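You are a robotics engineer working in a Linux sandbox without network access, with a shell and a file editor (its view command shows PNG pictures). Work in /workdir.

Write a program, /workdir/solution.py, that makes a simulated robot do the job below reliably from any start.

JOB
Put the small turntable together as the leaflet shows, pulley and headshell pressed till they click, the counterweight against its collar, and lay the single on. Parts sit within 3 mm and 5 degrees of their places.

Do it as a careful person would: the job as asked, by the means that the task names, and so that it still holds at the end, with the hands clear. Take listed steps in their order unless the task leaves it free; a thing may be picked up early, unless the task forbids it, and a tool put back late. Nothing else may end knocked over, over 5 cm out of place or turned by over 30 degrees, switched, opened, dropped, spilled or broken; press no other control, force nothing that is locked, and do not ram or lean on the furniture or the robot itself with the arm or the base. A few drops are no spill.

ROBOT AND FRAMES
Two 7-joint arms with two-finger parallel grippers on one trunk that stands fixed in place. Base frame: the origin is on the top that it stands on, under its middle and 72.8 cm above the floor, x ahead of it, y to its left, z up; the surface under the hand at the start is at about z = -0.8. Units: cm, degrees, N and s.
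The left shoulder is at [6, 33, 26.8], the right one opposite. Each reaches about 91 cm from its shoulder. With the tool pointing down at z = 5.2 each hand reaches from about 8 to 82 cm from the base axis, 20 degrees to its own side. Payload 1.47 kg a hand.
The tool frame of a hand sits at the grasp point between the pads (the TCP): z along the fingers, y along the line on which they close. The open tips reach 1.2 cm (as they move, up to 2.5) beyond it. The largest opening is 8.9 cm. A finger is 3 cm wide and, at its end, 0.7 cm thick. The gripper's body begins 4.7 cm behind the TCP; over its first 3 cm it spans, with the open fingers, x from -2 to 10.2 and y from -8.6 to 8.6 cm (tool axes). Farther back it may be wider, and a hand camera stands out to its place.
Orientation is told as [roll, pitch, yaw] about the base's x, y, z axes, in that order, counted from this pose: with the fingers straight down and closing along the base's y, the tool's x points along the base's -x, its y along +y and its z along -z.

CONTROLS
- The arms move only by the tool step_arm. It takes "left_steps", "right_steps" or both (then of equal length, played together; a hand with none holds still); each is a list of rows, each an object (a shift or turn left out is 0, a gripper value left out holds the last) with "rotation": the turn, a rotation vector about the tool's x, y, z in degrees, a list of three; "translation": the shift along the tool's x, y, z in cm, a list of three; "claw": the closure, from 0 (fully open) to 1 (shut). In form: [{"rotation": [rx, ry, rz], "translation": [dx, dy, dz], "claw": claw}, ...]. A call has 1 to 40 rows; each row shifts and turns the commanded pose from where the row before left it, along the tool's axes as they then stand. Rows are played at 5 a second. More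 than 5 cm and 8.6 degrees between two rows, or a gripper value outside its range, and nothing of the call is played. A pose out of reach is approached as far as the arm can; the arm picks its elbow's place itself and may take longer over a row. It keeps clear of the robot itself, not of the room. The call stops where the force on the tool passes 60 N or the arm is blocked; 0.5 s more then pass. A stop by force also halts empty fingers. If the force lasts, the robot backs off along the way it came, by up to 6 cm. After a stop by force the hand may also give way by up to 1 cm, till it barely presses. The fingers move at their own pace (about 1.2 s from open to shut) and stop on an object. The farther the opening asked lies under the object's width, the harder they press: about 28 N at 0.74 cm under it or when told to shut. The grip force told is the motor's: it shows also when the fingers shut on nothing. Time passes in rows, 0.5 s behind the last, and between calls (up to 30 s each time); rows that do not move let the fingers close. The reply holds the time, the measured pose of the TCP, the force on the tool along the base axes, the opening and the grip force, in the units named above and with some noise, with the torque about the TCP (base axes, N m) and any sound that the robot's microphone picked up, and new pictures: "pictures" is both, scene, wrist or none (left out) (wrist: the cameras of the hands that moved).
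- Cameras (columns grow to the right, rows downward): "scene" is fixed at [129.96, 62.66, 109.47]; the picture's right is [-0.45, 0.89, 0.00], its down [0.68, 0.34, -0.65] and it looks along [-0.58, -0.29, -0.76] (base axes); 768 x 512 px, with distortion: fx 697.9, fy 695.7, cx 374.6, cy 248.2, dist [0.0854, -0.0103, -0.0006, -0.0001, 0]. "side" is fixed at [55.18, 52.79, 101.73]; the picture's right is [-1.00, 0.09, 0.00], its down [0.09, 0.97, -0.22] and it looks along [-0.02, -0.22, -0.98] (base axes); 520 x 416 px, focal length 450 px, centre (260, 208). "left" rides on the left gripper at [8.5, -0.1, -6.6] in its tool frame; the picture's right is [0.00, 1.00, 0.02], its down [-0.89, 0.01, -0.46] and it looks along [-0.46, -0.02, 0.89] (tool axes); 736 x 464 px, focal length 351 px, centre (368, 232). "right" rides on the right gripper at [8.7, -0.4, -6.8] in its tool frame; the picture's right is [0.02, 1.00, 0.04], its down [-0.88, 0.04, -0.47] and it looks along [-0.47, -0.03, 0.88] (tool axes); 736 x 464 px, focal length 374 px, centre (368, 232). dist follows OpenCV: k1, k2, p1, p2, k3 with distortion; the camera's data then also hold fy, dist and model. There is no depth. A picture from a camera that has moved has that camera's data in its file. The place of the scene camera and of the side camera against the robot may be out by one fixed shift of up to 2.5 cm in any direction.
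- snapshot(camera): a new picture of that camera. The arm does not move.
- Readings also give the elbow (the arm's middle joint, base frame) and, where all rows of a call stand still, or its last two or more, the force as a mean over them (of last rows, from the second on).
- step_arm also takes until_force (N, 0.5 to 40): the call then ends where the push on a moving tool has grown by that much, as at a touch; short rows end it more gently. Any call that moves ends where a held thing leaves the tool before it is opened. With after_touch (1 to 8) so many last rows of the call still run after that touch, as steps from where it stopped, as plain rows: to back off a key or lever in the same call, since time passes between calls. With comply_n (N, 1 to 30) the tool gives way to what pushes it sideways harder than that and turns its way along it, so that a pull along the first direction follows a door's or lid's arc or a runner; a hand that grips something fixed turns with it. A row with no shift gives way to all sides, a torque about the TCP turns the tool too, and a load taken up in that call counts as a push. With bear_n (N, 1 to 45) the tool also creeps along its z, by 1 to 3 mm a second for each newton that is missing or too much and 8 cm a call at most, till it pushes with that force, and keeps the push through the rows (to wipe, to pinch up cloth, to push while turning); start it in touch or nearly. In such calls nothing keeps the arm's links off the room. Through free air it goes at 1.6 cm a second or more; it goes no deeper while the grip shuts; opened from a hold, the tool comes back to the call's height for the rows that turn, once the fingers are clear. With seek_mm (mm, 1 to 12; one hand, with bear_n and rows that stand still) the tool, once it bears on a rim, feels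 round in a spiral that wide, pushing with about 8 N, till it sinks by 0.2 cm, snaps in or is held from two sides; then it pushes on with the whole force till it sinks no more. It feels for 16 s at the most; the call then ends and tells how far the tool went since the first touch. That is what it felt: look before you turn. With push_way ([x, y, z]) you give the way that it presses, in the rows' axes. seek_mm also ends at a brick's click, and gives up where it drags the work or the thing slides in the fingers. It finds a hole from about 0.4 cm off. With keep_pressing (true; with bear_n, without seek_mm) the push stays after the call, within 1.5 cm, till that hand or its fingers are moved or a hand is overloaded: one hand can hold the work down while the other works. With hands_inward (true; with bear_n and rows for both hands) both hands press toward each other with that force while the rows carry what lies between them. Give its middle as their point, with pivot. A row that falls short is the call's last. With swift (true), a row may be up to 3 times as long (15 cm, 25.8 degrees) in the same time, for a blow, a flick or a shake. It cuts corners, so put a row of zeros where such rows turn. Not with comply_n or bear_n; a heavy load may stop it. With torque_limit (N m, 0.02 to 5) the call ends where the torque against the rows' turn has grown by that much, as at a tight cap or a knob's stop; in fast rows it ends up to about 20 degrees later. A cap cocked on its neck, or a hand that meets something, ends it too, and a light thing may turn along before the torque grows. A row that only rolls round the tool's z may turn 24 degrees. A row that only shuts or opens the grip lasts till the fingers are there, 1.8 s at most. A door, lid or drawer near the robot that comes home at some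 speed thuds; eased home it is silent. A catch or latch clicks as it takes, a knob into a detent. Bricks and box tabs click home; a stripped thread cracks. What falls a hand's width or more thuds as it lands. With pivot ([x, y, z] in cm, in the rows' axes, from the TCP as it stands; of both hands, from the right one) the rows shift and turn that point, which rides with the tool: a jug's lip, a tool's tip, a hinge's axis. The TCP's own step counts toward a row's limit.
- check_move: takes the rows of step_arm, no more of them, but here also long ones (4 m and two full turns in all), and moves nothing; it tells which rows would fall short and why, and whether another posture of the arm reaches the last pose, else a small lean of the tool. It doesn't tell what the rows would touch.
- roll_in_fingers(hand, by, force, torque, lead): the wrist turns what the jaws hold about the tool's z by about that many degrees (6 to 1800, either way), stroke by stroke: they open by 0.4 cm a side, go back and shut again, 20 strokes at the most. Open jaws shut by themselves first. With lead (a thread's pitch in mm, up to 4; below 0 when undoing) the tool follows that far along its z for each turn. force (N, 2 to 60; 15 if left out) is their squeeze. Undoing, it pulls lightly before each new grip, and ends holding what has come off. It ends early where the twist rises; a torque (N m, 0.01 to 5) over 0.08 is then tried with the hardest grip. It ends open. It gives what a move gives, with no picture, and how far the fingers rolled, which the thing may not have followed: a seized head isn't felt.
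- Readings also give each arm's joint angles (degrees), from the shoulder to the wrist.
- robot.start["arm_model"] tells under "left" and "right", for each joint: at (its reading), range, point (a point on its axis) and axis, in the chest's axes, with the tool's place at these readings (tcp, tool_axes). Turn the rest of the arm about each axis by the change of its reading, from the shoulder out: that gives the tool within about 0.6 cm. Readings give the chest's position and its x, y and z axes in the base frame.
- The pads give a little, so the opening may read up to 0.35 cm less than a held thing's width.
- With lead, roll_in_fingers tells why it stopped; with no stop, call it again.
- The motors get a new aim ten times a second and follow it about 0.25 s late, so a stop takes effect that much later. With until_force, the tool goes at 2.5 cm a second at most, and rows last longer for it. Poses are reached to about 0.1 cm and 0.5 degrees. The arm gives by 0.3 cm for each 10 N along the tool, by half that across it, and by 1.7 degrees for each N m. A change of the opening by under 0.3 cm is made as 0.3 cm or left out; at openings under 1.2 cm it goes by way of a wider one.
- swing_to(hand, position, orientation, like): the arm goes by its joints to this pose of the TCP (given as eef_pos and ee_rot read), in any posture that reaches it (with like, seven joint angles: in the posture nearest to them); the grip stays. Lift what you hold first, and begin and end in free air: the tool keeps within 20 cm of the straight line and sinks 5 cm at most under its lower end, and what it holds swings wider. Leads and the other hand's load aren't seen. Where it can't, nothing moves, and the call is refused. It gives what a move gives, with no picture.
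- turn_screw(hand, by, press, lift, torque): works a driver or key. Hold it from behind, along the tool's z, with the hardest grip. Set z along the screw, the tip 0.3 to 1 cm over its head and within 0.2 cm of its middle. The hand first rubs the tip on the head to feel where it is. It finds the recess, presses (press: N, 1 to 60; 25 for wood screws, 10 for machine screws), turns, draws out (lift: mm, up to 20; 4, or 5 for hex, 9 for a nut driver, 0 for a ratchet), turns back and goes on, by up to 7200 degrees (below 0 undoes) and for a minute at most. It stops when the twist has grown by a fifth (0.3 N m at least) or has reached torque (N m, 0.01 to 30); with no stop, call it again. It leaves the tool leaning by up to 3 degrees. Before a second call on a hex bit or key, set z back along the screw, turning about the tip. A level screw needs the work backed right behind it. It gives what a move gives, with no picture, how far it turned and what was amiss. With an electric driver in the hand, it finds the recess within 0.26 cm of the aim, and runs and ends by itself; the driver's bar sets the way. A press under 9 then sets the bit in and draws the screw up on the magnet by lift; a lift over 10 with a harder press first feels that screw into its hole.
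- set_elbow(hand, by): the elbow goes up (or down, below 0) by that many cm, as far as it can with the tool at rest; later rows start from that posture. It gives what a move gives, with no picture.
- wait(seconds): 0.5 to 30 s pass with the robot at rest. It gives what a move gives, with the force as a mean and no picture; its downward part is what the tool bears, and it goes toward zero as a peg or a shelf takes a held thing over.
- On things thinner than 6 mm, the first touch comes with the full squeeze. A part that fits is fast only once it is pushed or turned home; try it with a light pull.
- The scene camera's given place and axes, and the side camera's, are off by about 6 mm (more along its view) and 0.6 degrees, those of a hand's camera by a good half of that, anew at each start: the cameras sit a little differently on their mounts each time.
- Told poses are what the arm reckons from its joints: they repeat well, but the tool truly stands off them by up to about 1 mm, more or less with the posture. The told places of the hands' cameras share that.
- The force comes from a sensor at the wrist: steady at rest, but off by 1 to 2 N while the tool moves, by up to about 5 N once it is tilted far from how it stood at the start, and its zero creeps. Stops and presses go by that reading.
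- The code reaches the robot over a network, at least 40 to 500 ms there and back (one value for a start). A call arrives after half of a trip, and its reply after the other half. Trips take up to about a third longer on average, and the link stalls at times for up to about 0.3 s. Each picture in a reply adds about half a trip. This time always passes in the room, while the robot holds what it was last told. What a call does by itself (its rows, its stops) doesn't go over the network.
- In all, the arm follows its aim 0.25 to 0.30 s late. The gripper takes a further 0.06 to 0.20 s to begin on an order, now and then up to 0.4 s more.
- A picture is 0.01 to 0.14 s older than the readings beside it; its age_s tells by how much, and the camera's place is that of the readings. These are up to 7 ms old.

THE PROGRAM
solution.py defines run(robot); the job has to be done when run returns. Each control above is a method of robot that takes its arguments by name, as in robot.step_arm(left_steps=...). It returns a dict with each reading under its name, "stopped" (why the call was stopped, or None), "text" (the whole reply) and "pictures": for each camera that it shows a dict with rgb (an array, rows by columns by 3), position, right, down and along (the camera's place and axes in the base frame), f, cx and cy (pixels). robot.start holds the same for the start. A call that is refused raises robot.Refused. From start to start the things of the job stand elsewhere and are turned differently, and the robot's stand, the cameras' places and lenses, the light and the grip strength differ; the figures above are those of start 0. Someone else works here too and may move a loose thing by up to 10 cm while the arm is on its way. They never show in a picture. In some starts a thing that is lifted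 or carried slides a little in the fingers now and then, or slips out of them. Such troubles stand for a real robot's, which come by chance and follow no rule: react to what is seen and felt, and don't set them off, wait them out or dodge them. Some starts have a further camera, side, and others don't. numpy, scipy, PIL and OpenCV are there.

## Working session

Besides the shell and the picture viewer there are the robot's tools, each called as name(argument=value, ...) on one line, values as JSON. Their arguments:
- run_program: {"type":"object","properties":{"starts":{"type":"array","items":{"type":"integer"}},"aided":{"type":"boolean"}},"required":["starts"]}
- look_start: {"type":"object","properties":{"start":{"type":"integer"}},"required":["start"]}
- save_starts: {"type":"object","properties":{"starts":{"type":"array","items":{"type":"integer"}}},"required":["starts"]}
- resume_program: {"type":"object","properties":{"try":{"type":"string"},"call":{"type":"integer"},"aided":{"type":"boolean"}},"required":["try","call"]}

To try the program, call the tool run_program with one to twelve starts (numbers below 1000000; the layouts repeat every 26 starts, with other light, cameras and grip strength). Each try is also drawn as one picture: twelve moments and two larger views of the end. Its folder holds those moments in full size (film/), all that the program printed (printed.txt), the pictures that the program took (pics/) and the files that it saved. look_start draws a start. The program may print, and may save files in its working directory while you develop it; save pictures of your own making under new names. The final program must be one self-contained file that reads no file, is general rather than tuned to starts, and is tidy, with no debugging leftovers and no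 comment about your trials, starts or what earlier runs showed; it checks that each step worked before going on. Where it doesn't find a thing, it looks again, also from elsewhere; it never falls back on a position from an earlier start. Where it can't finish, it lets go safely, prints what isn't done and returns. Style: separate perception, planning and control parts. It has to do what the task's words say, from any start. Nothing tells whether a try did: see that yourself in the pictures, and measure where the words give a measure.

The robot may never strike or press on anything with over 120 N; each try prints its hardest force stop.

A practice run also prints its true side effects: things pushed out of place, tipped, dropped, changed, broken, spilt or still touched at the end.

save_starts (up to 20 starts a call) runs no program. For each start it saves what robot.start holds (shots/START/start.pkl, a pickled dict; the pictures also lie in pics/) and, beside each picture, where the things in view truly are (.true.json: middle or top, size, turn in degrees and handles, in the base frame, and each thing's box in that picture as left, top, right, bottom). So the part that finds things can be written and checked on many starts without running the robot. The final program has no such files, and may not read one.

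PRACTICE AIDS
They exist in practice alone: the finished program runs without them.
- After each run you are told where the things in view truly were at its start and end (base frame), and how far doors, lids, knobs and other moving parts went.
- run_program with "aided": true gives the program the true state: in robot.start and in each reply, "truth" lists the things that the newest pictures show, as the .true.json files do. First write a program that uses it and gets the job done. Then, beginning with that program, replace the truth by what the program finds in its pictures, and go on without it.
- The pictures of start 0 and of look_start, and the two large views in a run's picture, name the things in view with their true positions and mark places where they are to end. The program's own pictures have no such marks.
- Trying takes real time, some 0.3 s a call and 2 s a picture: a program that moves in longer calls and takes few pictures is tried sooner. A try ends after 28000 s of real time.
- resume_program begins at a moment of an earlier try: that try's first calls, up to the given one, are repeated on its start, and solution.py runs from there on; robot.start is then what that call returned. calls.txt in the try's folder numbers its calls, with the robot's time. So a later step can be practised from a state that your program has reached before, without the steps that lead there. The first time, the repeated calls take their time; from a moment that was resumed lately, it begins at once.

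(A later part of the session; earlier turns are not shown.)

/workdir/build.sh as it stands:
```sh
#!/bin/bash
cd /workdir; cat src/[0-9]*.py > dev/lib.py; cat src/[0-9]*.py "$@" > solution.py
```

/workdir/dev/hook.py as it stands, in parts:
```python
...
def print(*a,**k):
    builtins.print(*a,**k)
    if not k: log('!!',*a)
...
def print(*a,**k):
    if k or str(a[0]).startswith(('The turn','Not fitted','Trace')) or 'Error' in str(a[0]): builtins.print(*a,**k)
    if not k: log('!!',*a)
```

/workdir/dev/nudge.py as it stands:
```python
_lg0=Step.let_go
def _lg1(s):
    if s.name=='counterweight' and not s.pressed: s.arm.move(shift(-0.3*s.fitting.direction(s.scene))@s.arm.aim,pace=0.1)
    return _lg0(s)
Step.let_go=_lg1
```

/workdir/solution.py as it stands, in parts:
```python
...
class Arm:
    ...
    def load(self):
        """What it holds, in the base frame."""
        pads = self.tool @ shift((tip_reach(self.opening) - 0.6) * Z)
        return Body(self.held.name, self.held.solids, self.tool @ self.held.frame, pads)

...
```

```bash
cd /workdir && cat src/80_job.py
```

```text
# ======================================================================================
# Control: the job
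# ======================================================================================


class Step:
    """Takes one part, fits it and checks that it sits."""

    NEAR_ENOUGH, TOUCHING = 0.25, 0.1
    # How far a part may have shifted and turned in the fingers.
    STEADY = (0.1, 0.05, 0.05, 0.05, 0.1, 0.1)
    PINCH_SLIDING = (0.5, 0.05, 0.3, 1, 6, 3)
    DISC_SLIDING = (1, 0, 1, 4, 0, 2)
    # How far it may lie off its seat once it is let go.
    SETTLING = (0.25, 0.25, 0.25, 1, 1, 2)

    def __init__(self, bench, fitting):
        self.bench, self.arm, self.scene = bench, bench.arm, bench.scene
        self.fitting, self.name = fitting, fitting.name
        self.spin, self.earlier_clicks, self.pressed = pose(), np.inf, False
        self.taken_at, self.as_it_lay, self.goes_in_grip = None, None, 0
        self.puzzling_views, self.grips_tried = [], []

    @property
    def clicked(self):
        return self.fitting.clicks and self.bench.clicks > self.earlier_clicks

    def attempt(self, number):
        """One go at the step, from whatever state the last one left."""
        if number or self.name not in self.scene:
            self.take_stock(number)
        if not self.sits() and not self.wants_pressing():
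            if not self.arm.held:
                self.take()
            if not self.engaged(self.arm.load()):
                self.offer()
            self.push_home()
            self.let_go()
        if self.wants_pressing():
            self.press_on()
        need(self.sits(), "it does not sit")
        if self.scene[self.name].is_round or self.clicked:
            self.scene.put(self.fitting.seated(self.scene))
        self.scene.assembled.append(self.name)

    def take_stock(self, number):
        self.bench.back_off()
        self.bench.relocate_assembly()
        self.goes_in_grip += 1
        if self.arm.held and self.goes_in_grip > 1:
            self.put_back()
        if not self.arm.held:
            views, self.puzzling_views = self.puzzling_views, []
            self.bench.search(self.name, number, views)

    def give_up(self, number):
        if self.arm.held and number == 0:
            self.put_back()
        elif self.arm.held:
            self.bench.set_down()
        self.bench.back_off()

    def still_sits(self, views):
        """Whether a later look at the fitted part finds nothing amiss."""
        part, support = wide_fit(self.scene[self.name], views, self.SETTLING, self.scene.others())
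        self.scene.put(part)
        return support > 0.3 and self.sits()

    def sits(self):
        """Whether the part is known to be in its seat, and has clicked if it should."""
        if self.name not in self.scene:
            return False
        part, seated = self.scene[self.name], self.fitting.seated(self.scene)
        if self.fitting.clicks:
            return self.clicked and self.engaged(part)
        to_go, aside = self.fitting.shortfall(self.scene, part)
        if not self.engaged(part) or max(to_go, aside) > self.NEAR_ENOUGH:
            return False
        askew = min(separation(twin.frame, seated.frame)[1] for twin in twins(self.fitting, part))
        if part.is_round:
            askew = min(angle_between(twin.up, seated.up) for twin in twins(self.fitting, part))
        return askew < 3 + 6 / part.extent ** 2

    def wants_pressing(self):
        """Whether the part is on its pin and has only to be pressed home."""
        fitting, scene = self.fitting, self.scene
        if not (fitting.push and self.name in scene and self.engaged(scene[self.name])):
            return False
        if fitting.clicks:
            return not self.clicked
        return not self.pressed and fitting.shortfall(scene, scene[self.name])[0] > self.TOUCHING

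    def engaged(self, part):
        """Whether the part is in line with its seat and already some way onto its pin."""
        to_go, aside = self.fitting.shortfall(self.scene, part)
        swing = angle_between(part.frame[:3, 0], self.fitting.seated(self.scene).frame[:3, 0])
        return (aside < 0.5 and -0.5 < to_go < self.fitting.travel - 0.3
                and (part.is_round or swing * part.extent < 22))

    def track_part(self, views):
        expected = self.scene[self.name]
        part = confirmed(expected, views, self.scene.others(), (1, 1, 0.2, 3, 3, 10))
        if not part or edge_support(part, views[-1:], self.scene.others()) < 0.3:
            self.puzzling_views = views[-1:]
            raise Setback("it is not where it was")
        self.scene.put(part)
        need(part.up @ expected.up > 0, "it lies the other way round")
        return part

    def look_closely(self, tool, part):
        arm = self.arm
        self.bench.travel(plan_close_look(arm.chain, arm.camera, self.bench.obstacles(),
                                          arm.riders(), tool, part))
        return arm.look()

    def take(self):
        """Picks the part up so that it can be fitted, turning it over first where need be."""
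        for _ in range(3):
            situation = self.arm.chain, self.bench.obstacles(self.name), self.scene, self.fitting
            plan = plan_picking(*situation, self.grips_tried)
            if plan:
                return self.pick(*plan)
            need(seat_in_reach(*situation), "its seat is out of reach")
            if self.fitting.is_disc:
                self.slew(need(plan_slewing(*situation), "there is no way to grasp it"))
            else:
                self.turn_over(*need(plan_turning(*situation), "there is no way to grasp it"))
            self.bench.search(self.name, 0)
        raise Setback("it will not lie right")

    def turn_over(self, grasp, goal):
        self.pick(self.scene[self.name], grasp)
        self.bench.travel(shift(2 * Z) @ goal)
        self.scene.last_seen[self.name] = self.arm.load().middle
        self.bench.set_down()
        self.arm.move(self.arm.aim @ shift(-4 * Z), pace=1)

    def slew(self, path):
        arm = self.arm
        arm.open_to(0)
        self.bench.travel(shift(3 * Z) @ path[0])
        arm.tare()
        arm.feel(shift(-Z) @ path[0], force=3, pace=0.2)
        sunk = shift((arm.aim[2, 3] - path[0][2, 3] - 0.15) * Z)
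        arm.feel(*(sunk @ tool for tool in path), force=8, pace=0.3)
        arm.move(shift(3.5 * Z) @ arm.aim, pace=0.5)

    def pick(self, part, grasp):
        arm, bench = self.arm, self.bench
        self.scene.put(part)
        self.grips_tried.append(part.frame @ grasp.tool)
        arm.open_to(max(grasp.opening, 4))
        views = [self.look_closely(grasp.path(part)[1], part)]
        part = self.track_part(views)
        arm.open_to(grasp.opening)
        bench.travel(grasp.path(part)[0])
        part = self.track_part([*views, arm.look()])
        hover, *path = grasp.path(part)
        arm.settle(hover, hover[:3, 2], 0.06)
        if arm.feel(*path, force=7, pace=0.4):
            need(separation(arm.tool, path[-1])[0] < 0.25, "the fingers met something")
            arm.move(shift(0.15 * Z) @ arm.aim)
        arm.grip(part, grasp)
        self.scene.forget(self.name)
        self.taken_at, self.goes_in_grip = arm.aim, 0
        grounding = shift((self.scene["board"].position[2] - lowest(part)) * Z)
        self.as_it_lay = inverse(arm.tool) @ grounding @ part.frame
        from_seat = inverse(self.fitting.seated(self.scene).frame) @ part.frame
        self.spin = turn(Z, heading(from_seat[:3, 0]))
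        if not self.engaged(part):
            arm.move(grasp.lifted(arm.aim), pace=1, spin=4)

    def put_back(self):
        """Lets go of the part: on its pin if it is on, else where it was taken from."""
        arm = self.arm
        if not self.engaged(arm.load()):
            self.bench.travel(shift(3 * Z) @ self.taken_at)
            arm.feel(self.taken_at, force=4, pace=0.2)
        self.scene.put(model(self.name, arm.load().frame))
        self.release()

    def release(self):
        arm = self.arm
        arm.open_to(arm.opening + self.fitting.slack)
        arm.move(arm.aim @ shift(-4 * Z), pace=1)

    def goal(self, gap):
        return self.fitting.tool_at(self.scene, self.spin, self.arm.held.frame, gap)

    def plan_spin(self):
        arm = self.arm
        spin, _ = plan_placing(arm.chain, self.bench.obstacles(), self.scene, self.fitting,
                               arm.held.frame, arm.opening)
        self.spin = need(spin, "it cannot be fitted as it is held")

    def measure_load(self, view, freedom):
        """Fits the part in the fingers, as having stayed put unless it has plainly slid."""
        load, support = best_fit(self.arm.load(), [view], self.STEADY, self.scene.others())
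        slid = wide_fit(self.arm.load(), [view], freedom, self.scene.others())
        if slid[1] > support + 0.08 or self.fitting.is_disc:
            load, support = slid
        need(support > 0.3, "it is not to be made out in the fingers")
        self.arm.correct_load(load)
        view.fingers = [*apart_from(load, view.fingers), load]

    def watch_assembly(self):
        """A view from the lookout, lined up with the assembly as the left hand knows it."""
        view, assembly = self.bench.watch(), self.scene.assembly()
        need(edge_support(assembly, [view], self.bench.loose(), 3) > 0.3,
             "the plinth is not where it was")
        calibrate_by_edges([view], [assembly], np.zeros(6), NEAR, self.bench.loose())
        return view

    def track_seat(self, views):
        """Fits the assembly, and the part's carrier within its play, to close views."""
        self.bench.track_assembly(views)
        if self.fitting.carrier != "plinth":
            self.track_carrier(views, (0.1, 0.1, 0.1, 1, 1, 2))

    def track_carrier(self, views, play):
        name = self.fitting.carrier
        carrier, support = best_fit(self.scene[name], views, play, self.scene.others())
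        need(support > 0.2, f"the {name} is not in its seat")
        self.scene.put(carrier)

    def offer(self):
        """Brings the part before its seat and lines the two up."""
        arm, bench, fitting, scene = self.arm, self.bench, self.fitting, self.scene
        self.earlier_clicks = bench.clicks
        self.plan_spin()
        if fitting.is_disc:
            view = self.watch_assembly()
            if in_sight(view, core(scene[fitting.carrier])).all():
                self.track_carrier([view], (0.1, 0.1, 0, 0, 0, 0))
            for gap in (fitting.travel + 3.5, fitting.travel + 0.8):
                bench.travel(self.goal(gap))
                self.measure_load(self.watch_assembly(), self.DISC_SLIDING)
        else:
            views = [self.look_closely(self.goal(0), model(self.name, fitting.seated(scene).frame))]
            self.measure_load(views[0], self.PINCH_SLIDING)
            bench.track_assembly(views)
            bench.travel(self.goal(fitting.travel + 1))
            views.append(arm.look())
            self.measure_load(views[1], self.PINCH_SLIDING)
            self.track_seat(views)
        self.line_up()

    def line_up(self, offset=ORIGIN):
        self.arm.settle(shift(offset) @ self.goal(self.fitting.travel + 0.3),
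                        self.fitting.direction(self.scene))

    def to_go(self):
        return (self.goal(0)[:3, 3] - self.arm.tool[:3, 3]) @ self.fitting.direction(self.scene)

    def advance(self):
        """Moves the part along its way till it touches or should be home."""
        way = self.fitting.direction(self.scene)
        self.arm.feel(shift((self.to_go() + 0.15) * way) @ self.arm.aim, force=4, pace=0.1)

    def disc_hangs(self):
        """Whether the lookout sees the disc higher than it should be by now."""
        disc, _ = wide_fit(self.arm.load(), [self.watch_assembly()], self.DISC_SLIDING,
                           self.scene.others())
        return (disc.position - (self.goal(0) @ self.arm.held.frame)[:3, 3])[2] > 0.4

    def lower_disc(self):
        """Lowers a disc over its pin, combing for it where need be. Tells whether it is on."""
        for trial, aside in enumerate((0, 0, -0.3, 0.3)):
            if trial or self.fitting.snug:
                self.arm.comb(0.85, aside)
            self.advance()
            if not self.disc_hangs():
                return True
            self.arm.move(self.goal(self.fitting.travel + 0.8), pace=0.4)
            self.measure_load(self.watch_assembly(), self.DISC_SLIDING)
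            self.line_up()
        return False

    def lower_part(self):
        """Lowers a small part, feeling for its seat where it catches. Tells whether it is on."""
        self.advance()
        for _ in range(2):
            if self.to_go() > 0.45:
                self.arm.seek(-Z)
                self.advance()
        if self.fitting.shortfall(self.scene, self.arm.load())[1] > self.NEAR_ENOUGH:
            self.bench.track_assembly([self.arm.look()])
        return self.engaged(self.arm.load())

    def reckoned_rise(self):
        """How much higher than it looks the seat is for a part freshly taken off the board."""
        if self.goes_in_grip or self.scene.overhang() > 4.5:
            return 0
        height = (self.goal(self.fitting.travel) @ self.as_it_lay - self.scene["board"].frame)[2, 3]
        rise = self.fitting.height - height
        return rise if abs(rise) < 0.45 else 0

    def thread_part(self):
        """Slides a part onto the loose tone arm, trying again beside where it butts."""
        side, rise = np.cross(self.fitting.direction(self.scene), Z), self.reckoned_rise()
        for across, up in ((0, 0), (1, 0), (-1, 0), (0, -1), (0, 1),
                           (0, -2), (0, 2), (2, 0), (-2, 0)):
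            self.line_up(0.11 * (across * side + up * Z) + rise * Z)
            self.advance()
            if self.engaged(self.arm.load()):
                return True
        return False

    def push_home(self):
        """Puts the part into its seat. What goes on sideways is pressed home in the grip."""
        arm, fitting, way = self.arm, self.fitting, self.fitting.direction(self.scene)
        arm.tare()
        slide_on = (self.lower_disc if fitting.is_disc else
                    self.lower_part if fitting.goes_down else self.thread_part)
        if self.engaged(arm.load()):
            self.advance()
        elif not slide_on():
            arm.move(self.goal(fitting.travel + 1), pace=0.5)
            raise Setback("it did not go on")
        if not fitting.goes_down and not self.clicked:
            arm.press(way, 4, self.to_go() + 0.3)
            stiff = not self.clicked if fitting.clicks else self.to_go() > 0.2
            if stiff and self.pusher() is arm:
                with suppress(Setback), self.bench.plinth_held(arm, way):
                    arm.press(way, 25, max(self.to_go(), 0) + 0.6)
        arm.ease()

    def let_go(self):
        """Opens, draws back and looks where the part is."""
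        self.scene.put(self.fitting.seated(self.scene))
        self.release()
        self.examine([self.watch_assembly() if self.fitting.is_disc else self.arm.look()])

    def examine(self, views):
        """Fits the part, which should be in its seat, to the views."""
        if not self.fitting.goes_down:
            self.track_seat(views)
        seated = self.fitting.seated(self.scene)
        part, support = wide_fit(seated, views, self.SETTLING, self.scene.others())
        self.scene.put(part)
        need(support > LIKELY, "it is not to be seen in its seat")

    def pusher(self):
        """The arm on whose side the push begins: it does not cross the one that steadies."""
        offset = self.fitting.seated(self.scene).middle - self.scene["plinth"].position
        return self.bench.lookout if self.fitting.needs_steadying and offset[1] < 0 else self.arm

    def press_on(self):
        """Presses on the part with the fingertips till it clicks or meets its stop."""
        arm, bench, fitting = self.pusher(), self.bench, self.fitting
        way, self.pressed = fitting.direction(self.scene), True
        bench.recall(bench.partner(arm))
        goal = plan_pressing(arm.chain, bench.obstacles(self.name, arm=arm), arm.aim, self.scene,
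                             fitting)
        before = shift(-2 * way) @ need(goal, "there is no way to press it")
        arm.open_to(fitting.push.opening)
        bench.travel(before, arm)
        arm.tare()
        arm.feel(shift(0.2 * way) @ goal, force=4, pace=0.2)
        try:
            if not self.clicked:
                with bench.plinth_held(arm, way) if fitting.needs_steadying else nullcontext():
                    arm.press(way, fitting.push.force, 0.6)
        finally:
            arm.move(arm.tool, before, pace=0.7)
        bench.recall(bench.lookout)
        if not fitting.clicks:
            self.examine([self.look_closely(goal, fitting.seated(self.scene))])


class Job:
    """Fits the parts in the leaflet's order and goes over the whole at the end."""

    ATTEMPTS, ROUNDS = 9, 2
    IN_VIEW_AT_THE_END = ("tone arm", "counterweight", "headshell", "single")

    def __init__(self, bench):
        self.bench, self.scene = bench, bench.scene
        self.steps = [Step(bench, fitting) for fitting in FITTINGS]

    def persist(self, task, attempt, attempts=ATTEMPTS):
        """Repeats an attempt till it succeeds. Tells whether it did."""
        for number in range(attempts):
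            try:
                attempt(number)
                return True
            except (Setback, self.bench.robot.Refused) as setback:
                print(f"{task}: {setback}")
        return False

    def open_steps(self):
        return [step for step in self.steps if step.name not in self.scene.assembled]

    def inspect(self, variation):
        """Looks at the turntable from three sides and reopens steps that came undone."""
        views = self.bench.look_around(carry(self.scene["plinth"].frame, (3, 0, 8)), variation)
        self.bench.track_assembly(views)
        for step in self.steps:
            if (step.name in self.IN_VIEW_AT_THE_END and step.name in self.scene.assembled
                    and not step.still_sits(views)):
                print(f"{step.name}: it has come out of its seat")
                self.scene.assembled.remove(step.name)

    def assemble(self):
        for _ in range(self.ROUNDS):
            for step in self.open_steps():
                if not self.persist(step.name, step.attempt):
                    self.persist("letting go", step.give_up, 3)
                    break
            left_over = self.open_steps()
            self.persist("the last look", self.inspect, 3)
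            if self.open_steps() == left_over:
                return


def run(robot):
    job = Job(Workbench(robot))
    if job.persist("finding the work", job.bench.find_work):
        job.assemble()
    missing = [step.name for step in job.open_steps()]
    print(f"Not fitted: {', '.join(missing)}." if missing else "The turntable is put together.")
```

```bash
cd /workdir && ./lg.sh 064 "let_go" | cut -c1-220; cat lg.sh; cat dev/mkres.py
```

```text
-- let_go counterweight @15
  ~ counterweight [61.5, 9.0, 9.3] -> [61.8, 9.0, 9.3] -88.0 91
  #16 439.9 6  p[62.34,8.93,11.56] r[1.1,-15.9,2.7] F[0.1,0.8,0.1] w2.41 
  #17 441.3 1  p[62.34,8.93,11.55] r[1.1,-15.9,2.7] F[0.1,0.7,0.5] w3.39 
  #18 443.5 7  p[61.28,8.83,15.47] r[1.1,-15.9,2.7] F[0.3,0.8,0.3] w3.39 
best_fit: 0.78 plinth [52.39 18.13  5.26] tilt 1.3 yaw -86.8 ERR [-0.01  0.03  0.06] (tilt 1 yaw -87.0) 
best_fit: 0.70 tone arm [55.18  8.68  8.28] tilt 1.4 yaw -177.2 ERR [ 0.08 -0.02 -0.12] (tilt 90 yaw -87.0) 
wide_fit: 0.72 counterweight [61.77  8.97  9.22] tilt 89.2 yaw -122.9 ERR [-0.03 -0.03 -0.08] (tilt 90 yaw -88.0) 
-- press_on counterweight @19
  #20 446.1 1  p[61.29,8.84,15.42] r[1.2,-15.9,2.7] F[0.3,0.6,0.3] w1.28 
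  #21 447.9 5  p[65.89,9.15,11.11] r[0.0,0.1,2.9] F[0.4,0.5,0.1] w1.28 
  #22 449.4 3  p[65.87,9.13,11.13] r[0.0,0.0,2.9] F[0.3,0.3,0.0] w1.28 
  ~ counterweight [61.8, 9.0, 9.3] -> [61.5, 9.0, 9.3] -87.0 90
  #23 453.0 14 {uf: 4} p[63.76,9.12,11.2] r[0.0,-0.1,2.9] F[2.9,0.1,-0.6] w1.33 
  #24 454.0 1  p[63.74,9.12,11.21] r[0.0,-0.3,3.0] F[4.7,-0.1,-0.1] w1.33 
  #25 455.0 1  p[63.7,9.1,11.21] r[0.0,-0.4,3.0] F[5.5,0.2,-0.2] w1.33 
  #26 457.2 6  p[65.87,9.16,11.2] r[-0.2,-0.1,3.0] F[0.3,-0.2,-0.2] w1.28 
  #27 458.9 4  p[67.37,10.27,18.17] r[-0.3,0.1,3.0] F[0.3,0.5,-0.2] w1.28 
best_fit: 0.71 plinth [52.33 18.18  5.33] tilt 1.3 yaw -87.0 ERR [-0.07 -0.02  0.13] (tilt 1 yaw -87.0) 
best_fit: 0.55 tone arm [55.1   8.76  8.35] tilt 1.3 yaw -177.6 ERR [ 0.1   0.06 -0.05] (tilt 90 yaw -87.0) 
wide_fit: 0.81 counterweight [61.38  9.01  9.29] tilt 89.4 yaw -116.7 ERR [-0.02  0.01 -0.01] (tilt 90 yaw -87.0) 
sits: True [-0.1   0.04] 
#!/bin/bash
# lg.sh run from to : compact log excerpt
f=$(ls -d runs/$1*/ | head -1)log.txt
sed -n "/${2:-.}/,/${3:-ZZZ}/p" $f | sed -e 's/ q\[[^]]*\]//' -e 's/; the commanded pose.*//' -e 's/ (left hand): the force on the tool changed by as much as was asked/ F/' -e 's/ l step_//' -e "s/'until_force'/uf/" -e "s/hardest press of base[^|]*|//" -e "s/stops so far: [0-9]*//" | grep -v "snap left\|snap right" | cut -c1-${W:-200}
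import sys,pickle,glob,numpy as np
run,tag,name=sys.argv[1:4];nth=int(sys.argv[4]) if len(sys.argv)>4 else 0
ST=pickle.load(open(glob.glob(f'/workdir/runs/{run}*/log.pkl')[0],'rb'))[1]
st=[s for s in ST if s[1].startswith(tag) and s[2]==name][nth]
def L(x):
    if isinstance(x,np.ndarray): return x.tolist()
    if isinstance(x,(list,tuple)): return [L(y) for y in x]
    return x
am=pickle.load(open('/workdir/shots/0/start.pkl','rb'))['arm_model']
open('/workdir/dev/state.py','w').write('ST=%r\nAM=%r\n'%(L(st),am));print('call',st[0])
```

View /workdir/runs/064_start441/film.png

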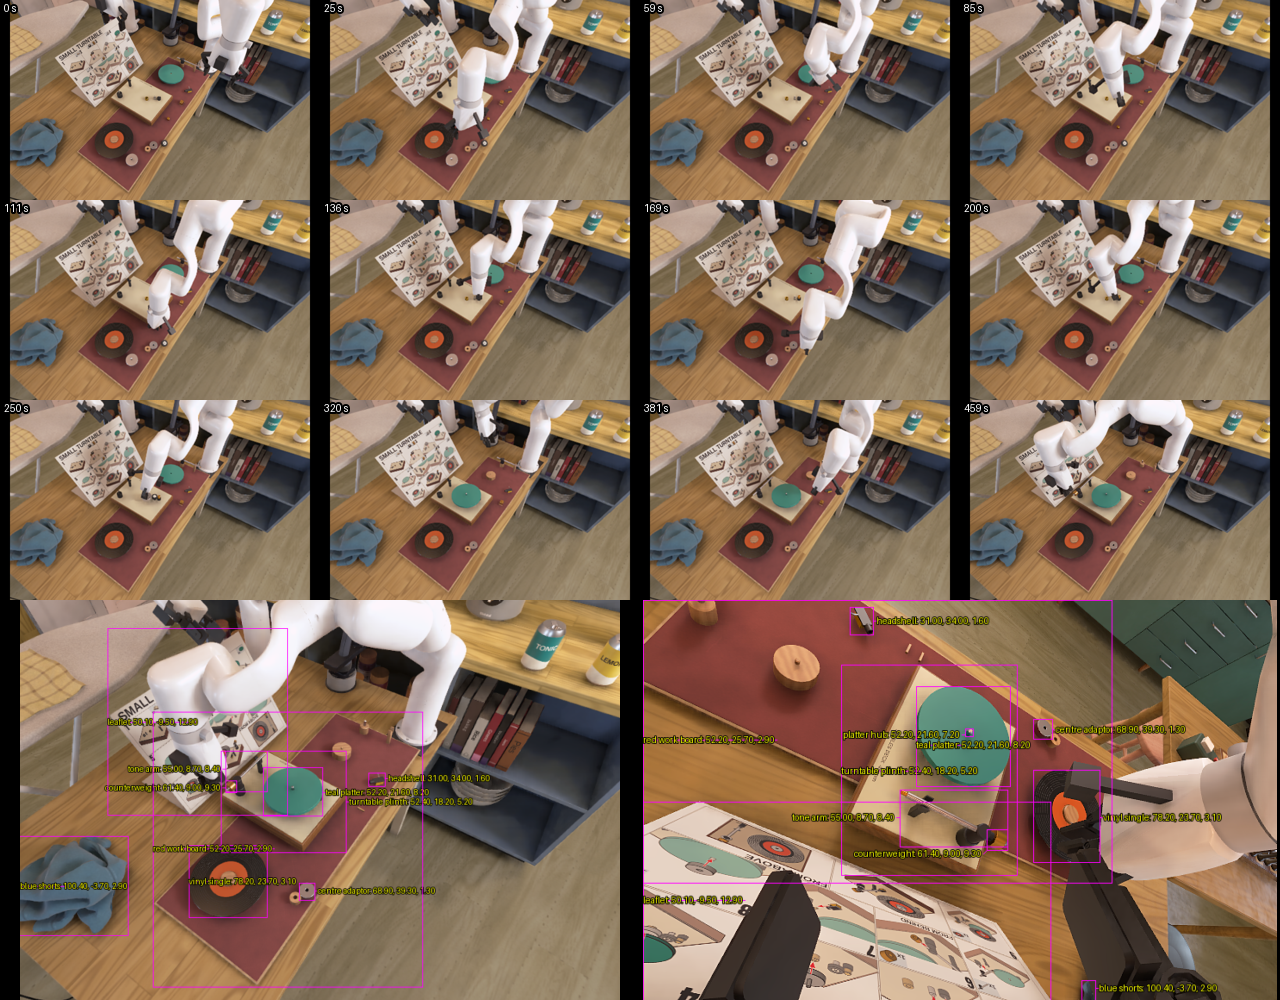

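```bash
cd /workdir && ./build.sh dev/dbg.py dev/nudge.py dev/hook.py && python3 -c "import ast;ast.parse(open('solution.py').read())" && python3 - <<'E'
import json,glob
for s in range(26):
    f=glob.glob(f'shots/{s}/pics/*scene*.true.json')
    if not f: continue
    t=json.load(open(f[0]))
    if isinstance(t,dict): t=t.get('things',t)
    for x in (t if isinstance(t,list) else t.values()):
        if 'plinth' in str(x.get('name','')): print(s,{k:v for k,v in x.items() if k in('centre','middle','yaw','turn')})
E
```

```text
0 {'centre': [60.4, 20.5, 5.0], 'yaw': 3.0}
1 {'centre': [54.4, 13.3, 5.2], 'yaw': -170.0}
2 {'centre': [53.5, 18.2, 5.3], 'yaw': -163.0}
3 {'centre': [57.2, 10.0, 5.2], 'yaw': 170.0}
4 {'centre': [56.7, 17.8, 5.4], 'yaw': -169.0}
5 {'centre': [58.5, 12.6, 5.4], 'yaw': 172.0}
6 {'centre': [55.1, 10.8, 5.3], 'yaw': 174.0}
7 {'centre': [56.4, 17.7, 4.9], 'yaw': 178.0}
8 {'centre': [57.3, 9.9, 5.4], 'yaw': -170.0}
9 {'centre': [53.8, 11.4, 5.3], 'yaw': 176.0}
10 {'centre': [55.6, 16.9, 4.9], 'yaw': -166.0}
11 {'centre': [54.2, 10.8, 5.5], 'yaw': 177.0}
12 {'centre': [54.5, 24.0, 4.9], 'yaw': 172.0}
13 {'centre': [57.1, 8.5, 5.3], 'yaw': -172.0}
14 {'centre': [55.7, 13.3, 5.1], 'yaw': 174.0}
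15 {'centre': [50.9, 19.8, 4.9], 'yaw': 176.0}
16 {'centre': [51.4, 13.7, 5.3], 'yaw': -179.0}
17 {'centre': [55.4, 18.5, 4.8], 'yaw': -171.0}
18 {'centre': [50.8, 10.3, 5.8], 'yaw': 175.0}
19 {'centre': [53.6, 17.3, 4.9], 'yaw': 178.0}
20 {'centre': [52.9, 21.3, 4.9], 'yaw': -175.0}
21 {'centre': [51.6, 17.5, 5.2], 'yaw': 172.0}
22 {'centre': [54.8, 14.5, 4.9], 'yaw': 175.0}
23 {'centre': [55.0, 14.6, 5.2], 'yaw': 174.0}
24 {'centre': [56.3, 11.1, 5.5], 'yaw': -176.0}
25 {'centre': [52.4, 18.1, 5.2], 'yaw': -87.0}
```

run_program(starts=[468,481,480,470], aided=true)

```text
start 468: the program ran to its end; ended at 564 s after 326 calls; force stops 0; side effects: none; picture: runs/065_start468/film.png
truly, at the start (base frame, cm): turntable plinth middle [60.4, 20.5, 5.0], turned 3.0 degrees; idler wheel middle [59.6, 36.1, 0.6], turned -173.0 degrees; platter hub middle [82.8, 33.8, 2.7], turned -99.0 degrees; teal platter middle [34.2, 18.0, 2.8], turned 49.0 degrees; tone arm middle [22.1, 22.6, 4.2], turned -179.0 degrees; counterweight middle [47.2, 33.3, 1.3], turned 180.0 degrees; centre adaptor middle [68.8, 38.0, 0.5], turned 60.0 degrees; vinyl single middle [84.2, 18.9, 2.7], turned 180.0 degrees; motor pulley middle [62.5, 34.9, 0.8], turned 59.0 degrees; headshell middle [37.0, 32.6, 1.2], turned 72.0 degrees; leaflet middle [60.3, -10.4, 12.5], turned 178.0 degrees; red work board middle [58.3, 22.3, 2.5], turned -179.0 degrees
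truly, at the end (base frame, cm): turntable plinth middle [60.4, 20.5, 5.0], turned 3.0 degrees; idler wheel middle [53.6, 17.7, 6.5], turned -148.0 degrees; platter hub middle [56.9, 20.3, 6.9], turned -52.0 degrees; teal platter middle [56.9, 20.3, 7.9], turned 31.0 degrees; tone arm middle [69.8, 23.2, 8.4], turned 4.0 degrees; counterweight middle [69.4, 29.6, 9.3], turned 4.0 degrees; centre adaptor middle [56.9, 20.3, 9.1], turned 113.0 degrees; vinyl single middle [56.9, 20.4, 8.5], turned 169.0 degrees; motor pulley middle [51.8, 16.3, 6.4], turned 110.0 degrees; headshell middle [71.0, 14.0, 9.2], turned 4.0 degrees; red work board middle [58.3, 22.3, 2.5], turned -179.0 degrees; leaflet middle [60.3, -10.4, 12.5], turned 178.0 degrees
The turntable is put together.

start 481: the program ran to its end; ended at 605 s after 364 calls; force stops 0; side effects: none; picture: runs/065_start481/film.png
truly, at the start (base frame, cm): turntable plinth middle [57.1, 8.5, 5.3], turned -172.0 degrees; idler wheel middle [74.7, 17.1, 0.9], turned 76.0 degrees; platter hub middle [82.5, 22.4, 3.0], turned -32.0 degrees; teal platter middle [32.2, 12.1, 3.1], turned 144.0 degrees; tone arm middle [20.7, 18.0, 4.5], turned 175.0 degrees; counterweight middle [46.8, 25.8, 1.6], turned 175.0 degrees; centre adaptor middle [68.1, 23.3, 1.1], turned -118.0 degrees; vinyl single middle [82.1, 7.6, 3.0], turned -161.0 degrees; motor pulley middle [48.5, 22.6, 1.1], turned -101.0 degrees; headshell middle [37.6, 28.3, 1.5], turned -1.0 degrees; leaflet middle [45.7, -17.6, 12.8], turned 164.0 degrees; red work board middle [56.6, 13.7, 2.8], turned 175.0 degrees
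truly, at the end (base frame, cm): turntable plinth middle [57.2, 8.5, 5.3], turned -172.0 degrees; idler wheel middle [63.7, 11.8, 6.8], turned 146.0 degrees; platter hub middle [60.6, 9.0, 7.2], turned -31.0 degrees; teal platter middle [60.7, 9.0, 8.2], turned 149.0 degrees; tone arm middle [48.1, 5.0, 8.7], turned -172.0 degrees; counterweight middle [48.9, -1.3, 9.6], turned -172.0 degrees; centre adaptor middle [60.6, 9.0, 9.4], turned 149.0 degrees; vinyl single middle [60.6, 9.1, 8.8], turned -152.0 degrees; motor pulley middle [65.4, 13.3, 6.7], turned 3.0 degrees; headshell middle [46.2, 14.2, 9.5], turned -172.0 degrees; red work board middle [56.6, 13.7, 2.8], turned 175.0 degrees; leaflet middle [45.7, -17.6, 12.8], turned 164.0 degrees
The turntable is put together.

start 480: the program ran to its end; ended at 766 s after 361 calls; force stops 0; side effects: none; picture: runs/065_start480/film.png
truly, at the start (base frame, cm): turntable plinth middle [54.5, 24.0, 4.9], turned 172.0 degrees; idler wheel middle [61.2, 42.7, 0.5], turned -125.0 degrees; platter hub middle [81.9, 46.1, 2.6], turned -144.0 degrees; teal platter middle [32.0, 23.2, 2.7], turned -12.0 degrees; tone arm middle [19.6, 26.7, 4.1], turned -174.0 degrees; counterweight middle [43.7, 39.4, 1.2], turned -174.0 degrees; centre adaptor middle [72.5, 36.3, 0.7], turned -1.0 degrees; vinyl single middle [81.8, 28.1, 2.6], turned -3.0 degrees; motor pulley middle [46.5, 41.8, 0.7], turned -3.0 degrees; headshell middle [36.6, 36.4, 1.1], turned -138.0 degrees; leaflet middle [53.9, -1.0, 12.4], turned -168.0 degrees; red work board middle [55.7, 29.3, 2.4], turned -174.0 degrees
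truly, at the end (base frame, cm): turntable plinth middle [54.5, 24.0, 4.9], turned 172.0 degrees; idler wheel middle [61.7, 25.4, 6.4], turned -113.0 degrees; platter hub middle [58.0, 23.5, 6.8], turned -121.0 degrees; teal platter middle [58.0, 23.5, 7.8], turned -31.0 degrees; tone arm middle [27.4, 24.0, 0.9], turned -175.0 degrees; counterweight middle [43.7, 39.4, 1.2], turned -174.0 degrees; centre adaptor middle [72.5, 36.3, 0.7], turned -1.0 degrees; vinyl single middle [81.8, 28.1, 2.6], turned -3.0 degrees; motor pulley middle [63.7, 26.5, 6.3], turned -24.0 degrees; headshell middle [36.6, 36.4, 1.1], turned -138.0 degrees; red work board middle [55.7, 29.3, 2.4], turned -174.0 degrees; leaflet middle [53.9, -1.0, 12.4], turned -168.0 degrees
truly, parts that move: black player clock key slides from 0 (shut) to 3 (open) mm: -0 at the start, -0 to -0 on the way, -0 at the end; clock reset key slides from 0 (shut) to 3 (open) mm: -0 at the start, -0 to -0 on the way, -0 at the end
Not fitted: tone arm, counterweight, headshell, adaptor, single.

start 470: the program ran to its end; ended at 651 s after 381 calls; force stops 0; side effects: none; picture: runs/065_start470/film.png
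truly, at the start (base frame, cm): turntable plinth middle [53.5, 18.2, 5.3], turned -163.0 degrees; idler wheel middle [55.8, 37.2, 0.9], turned 162.0 degrees; platter hub middle [79.5, 38.2, 3.0], turned 153.0 degrees; teal platter middle [29.2, 18.1, 3.1], turned 101.0 degrees; tone arm middle [17.0, 22.3, 4.5], turned -177.0 degrees; counterweight middle [41.7, 33.7, 1.6], turned -177.0 degrees; centre adaptor middle [71.5, 39.6, 0.8], turned 79.0 degrees; vinyl single middle [79.1, 20.5, 3.0], turned 15.0 degrees; motor pulley middle [47.7, 36.2, 1.1], turned -124.0 degrees; headshell middle [31.2, 31.7, 1.5], turned -88.0 degrees; leaflet middle [53.8, -4.3, 12.8], turned -178.0 degrees; red work board middle [53.2, 23.1, 2.8], turned -177.0 degrees
truly, at the end (base frame, cm): turntable plinth middle [53.5, 18.2, 5.3], turned -163.0 degrees; idler wheel middle [59.4, 22.5, 6.8], turned -163.0 degrees; platter hub middle [56.9, 19.2, 7.2], turned -175.0 degrees; teal platter middle [56.9, 19.2, 8.2], turned 162.0 degrees; tone arm middle [45.1, 13.3, 8.7], turned -163.0 degrees; counterweight middle [47.0, 7.2, 9.6], turned -163.0 degrees; centre adaptor middle [56.9, 19.2, 9.4], turned 128.0 degrees; vinyl single middle [56.9, 19.3, 8.8], turned -40.0 degrees; motor pulley middle [60.8, 24.3, 6.7], turned -79.0 degrees; headshell middle [41.6, 22.0, 9.5], turned -163.0 degrees; red work board middle [53.2, 23.1, 2.8], turned -177.0 degrees; leaflet middle [53.8, -4.3, 12.8], turned -178.0 degrees
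The turntable is put together.
```

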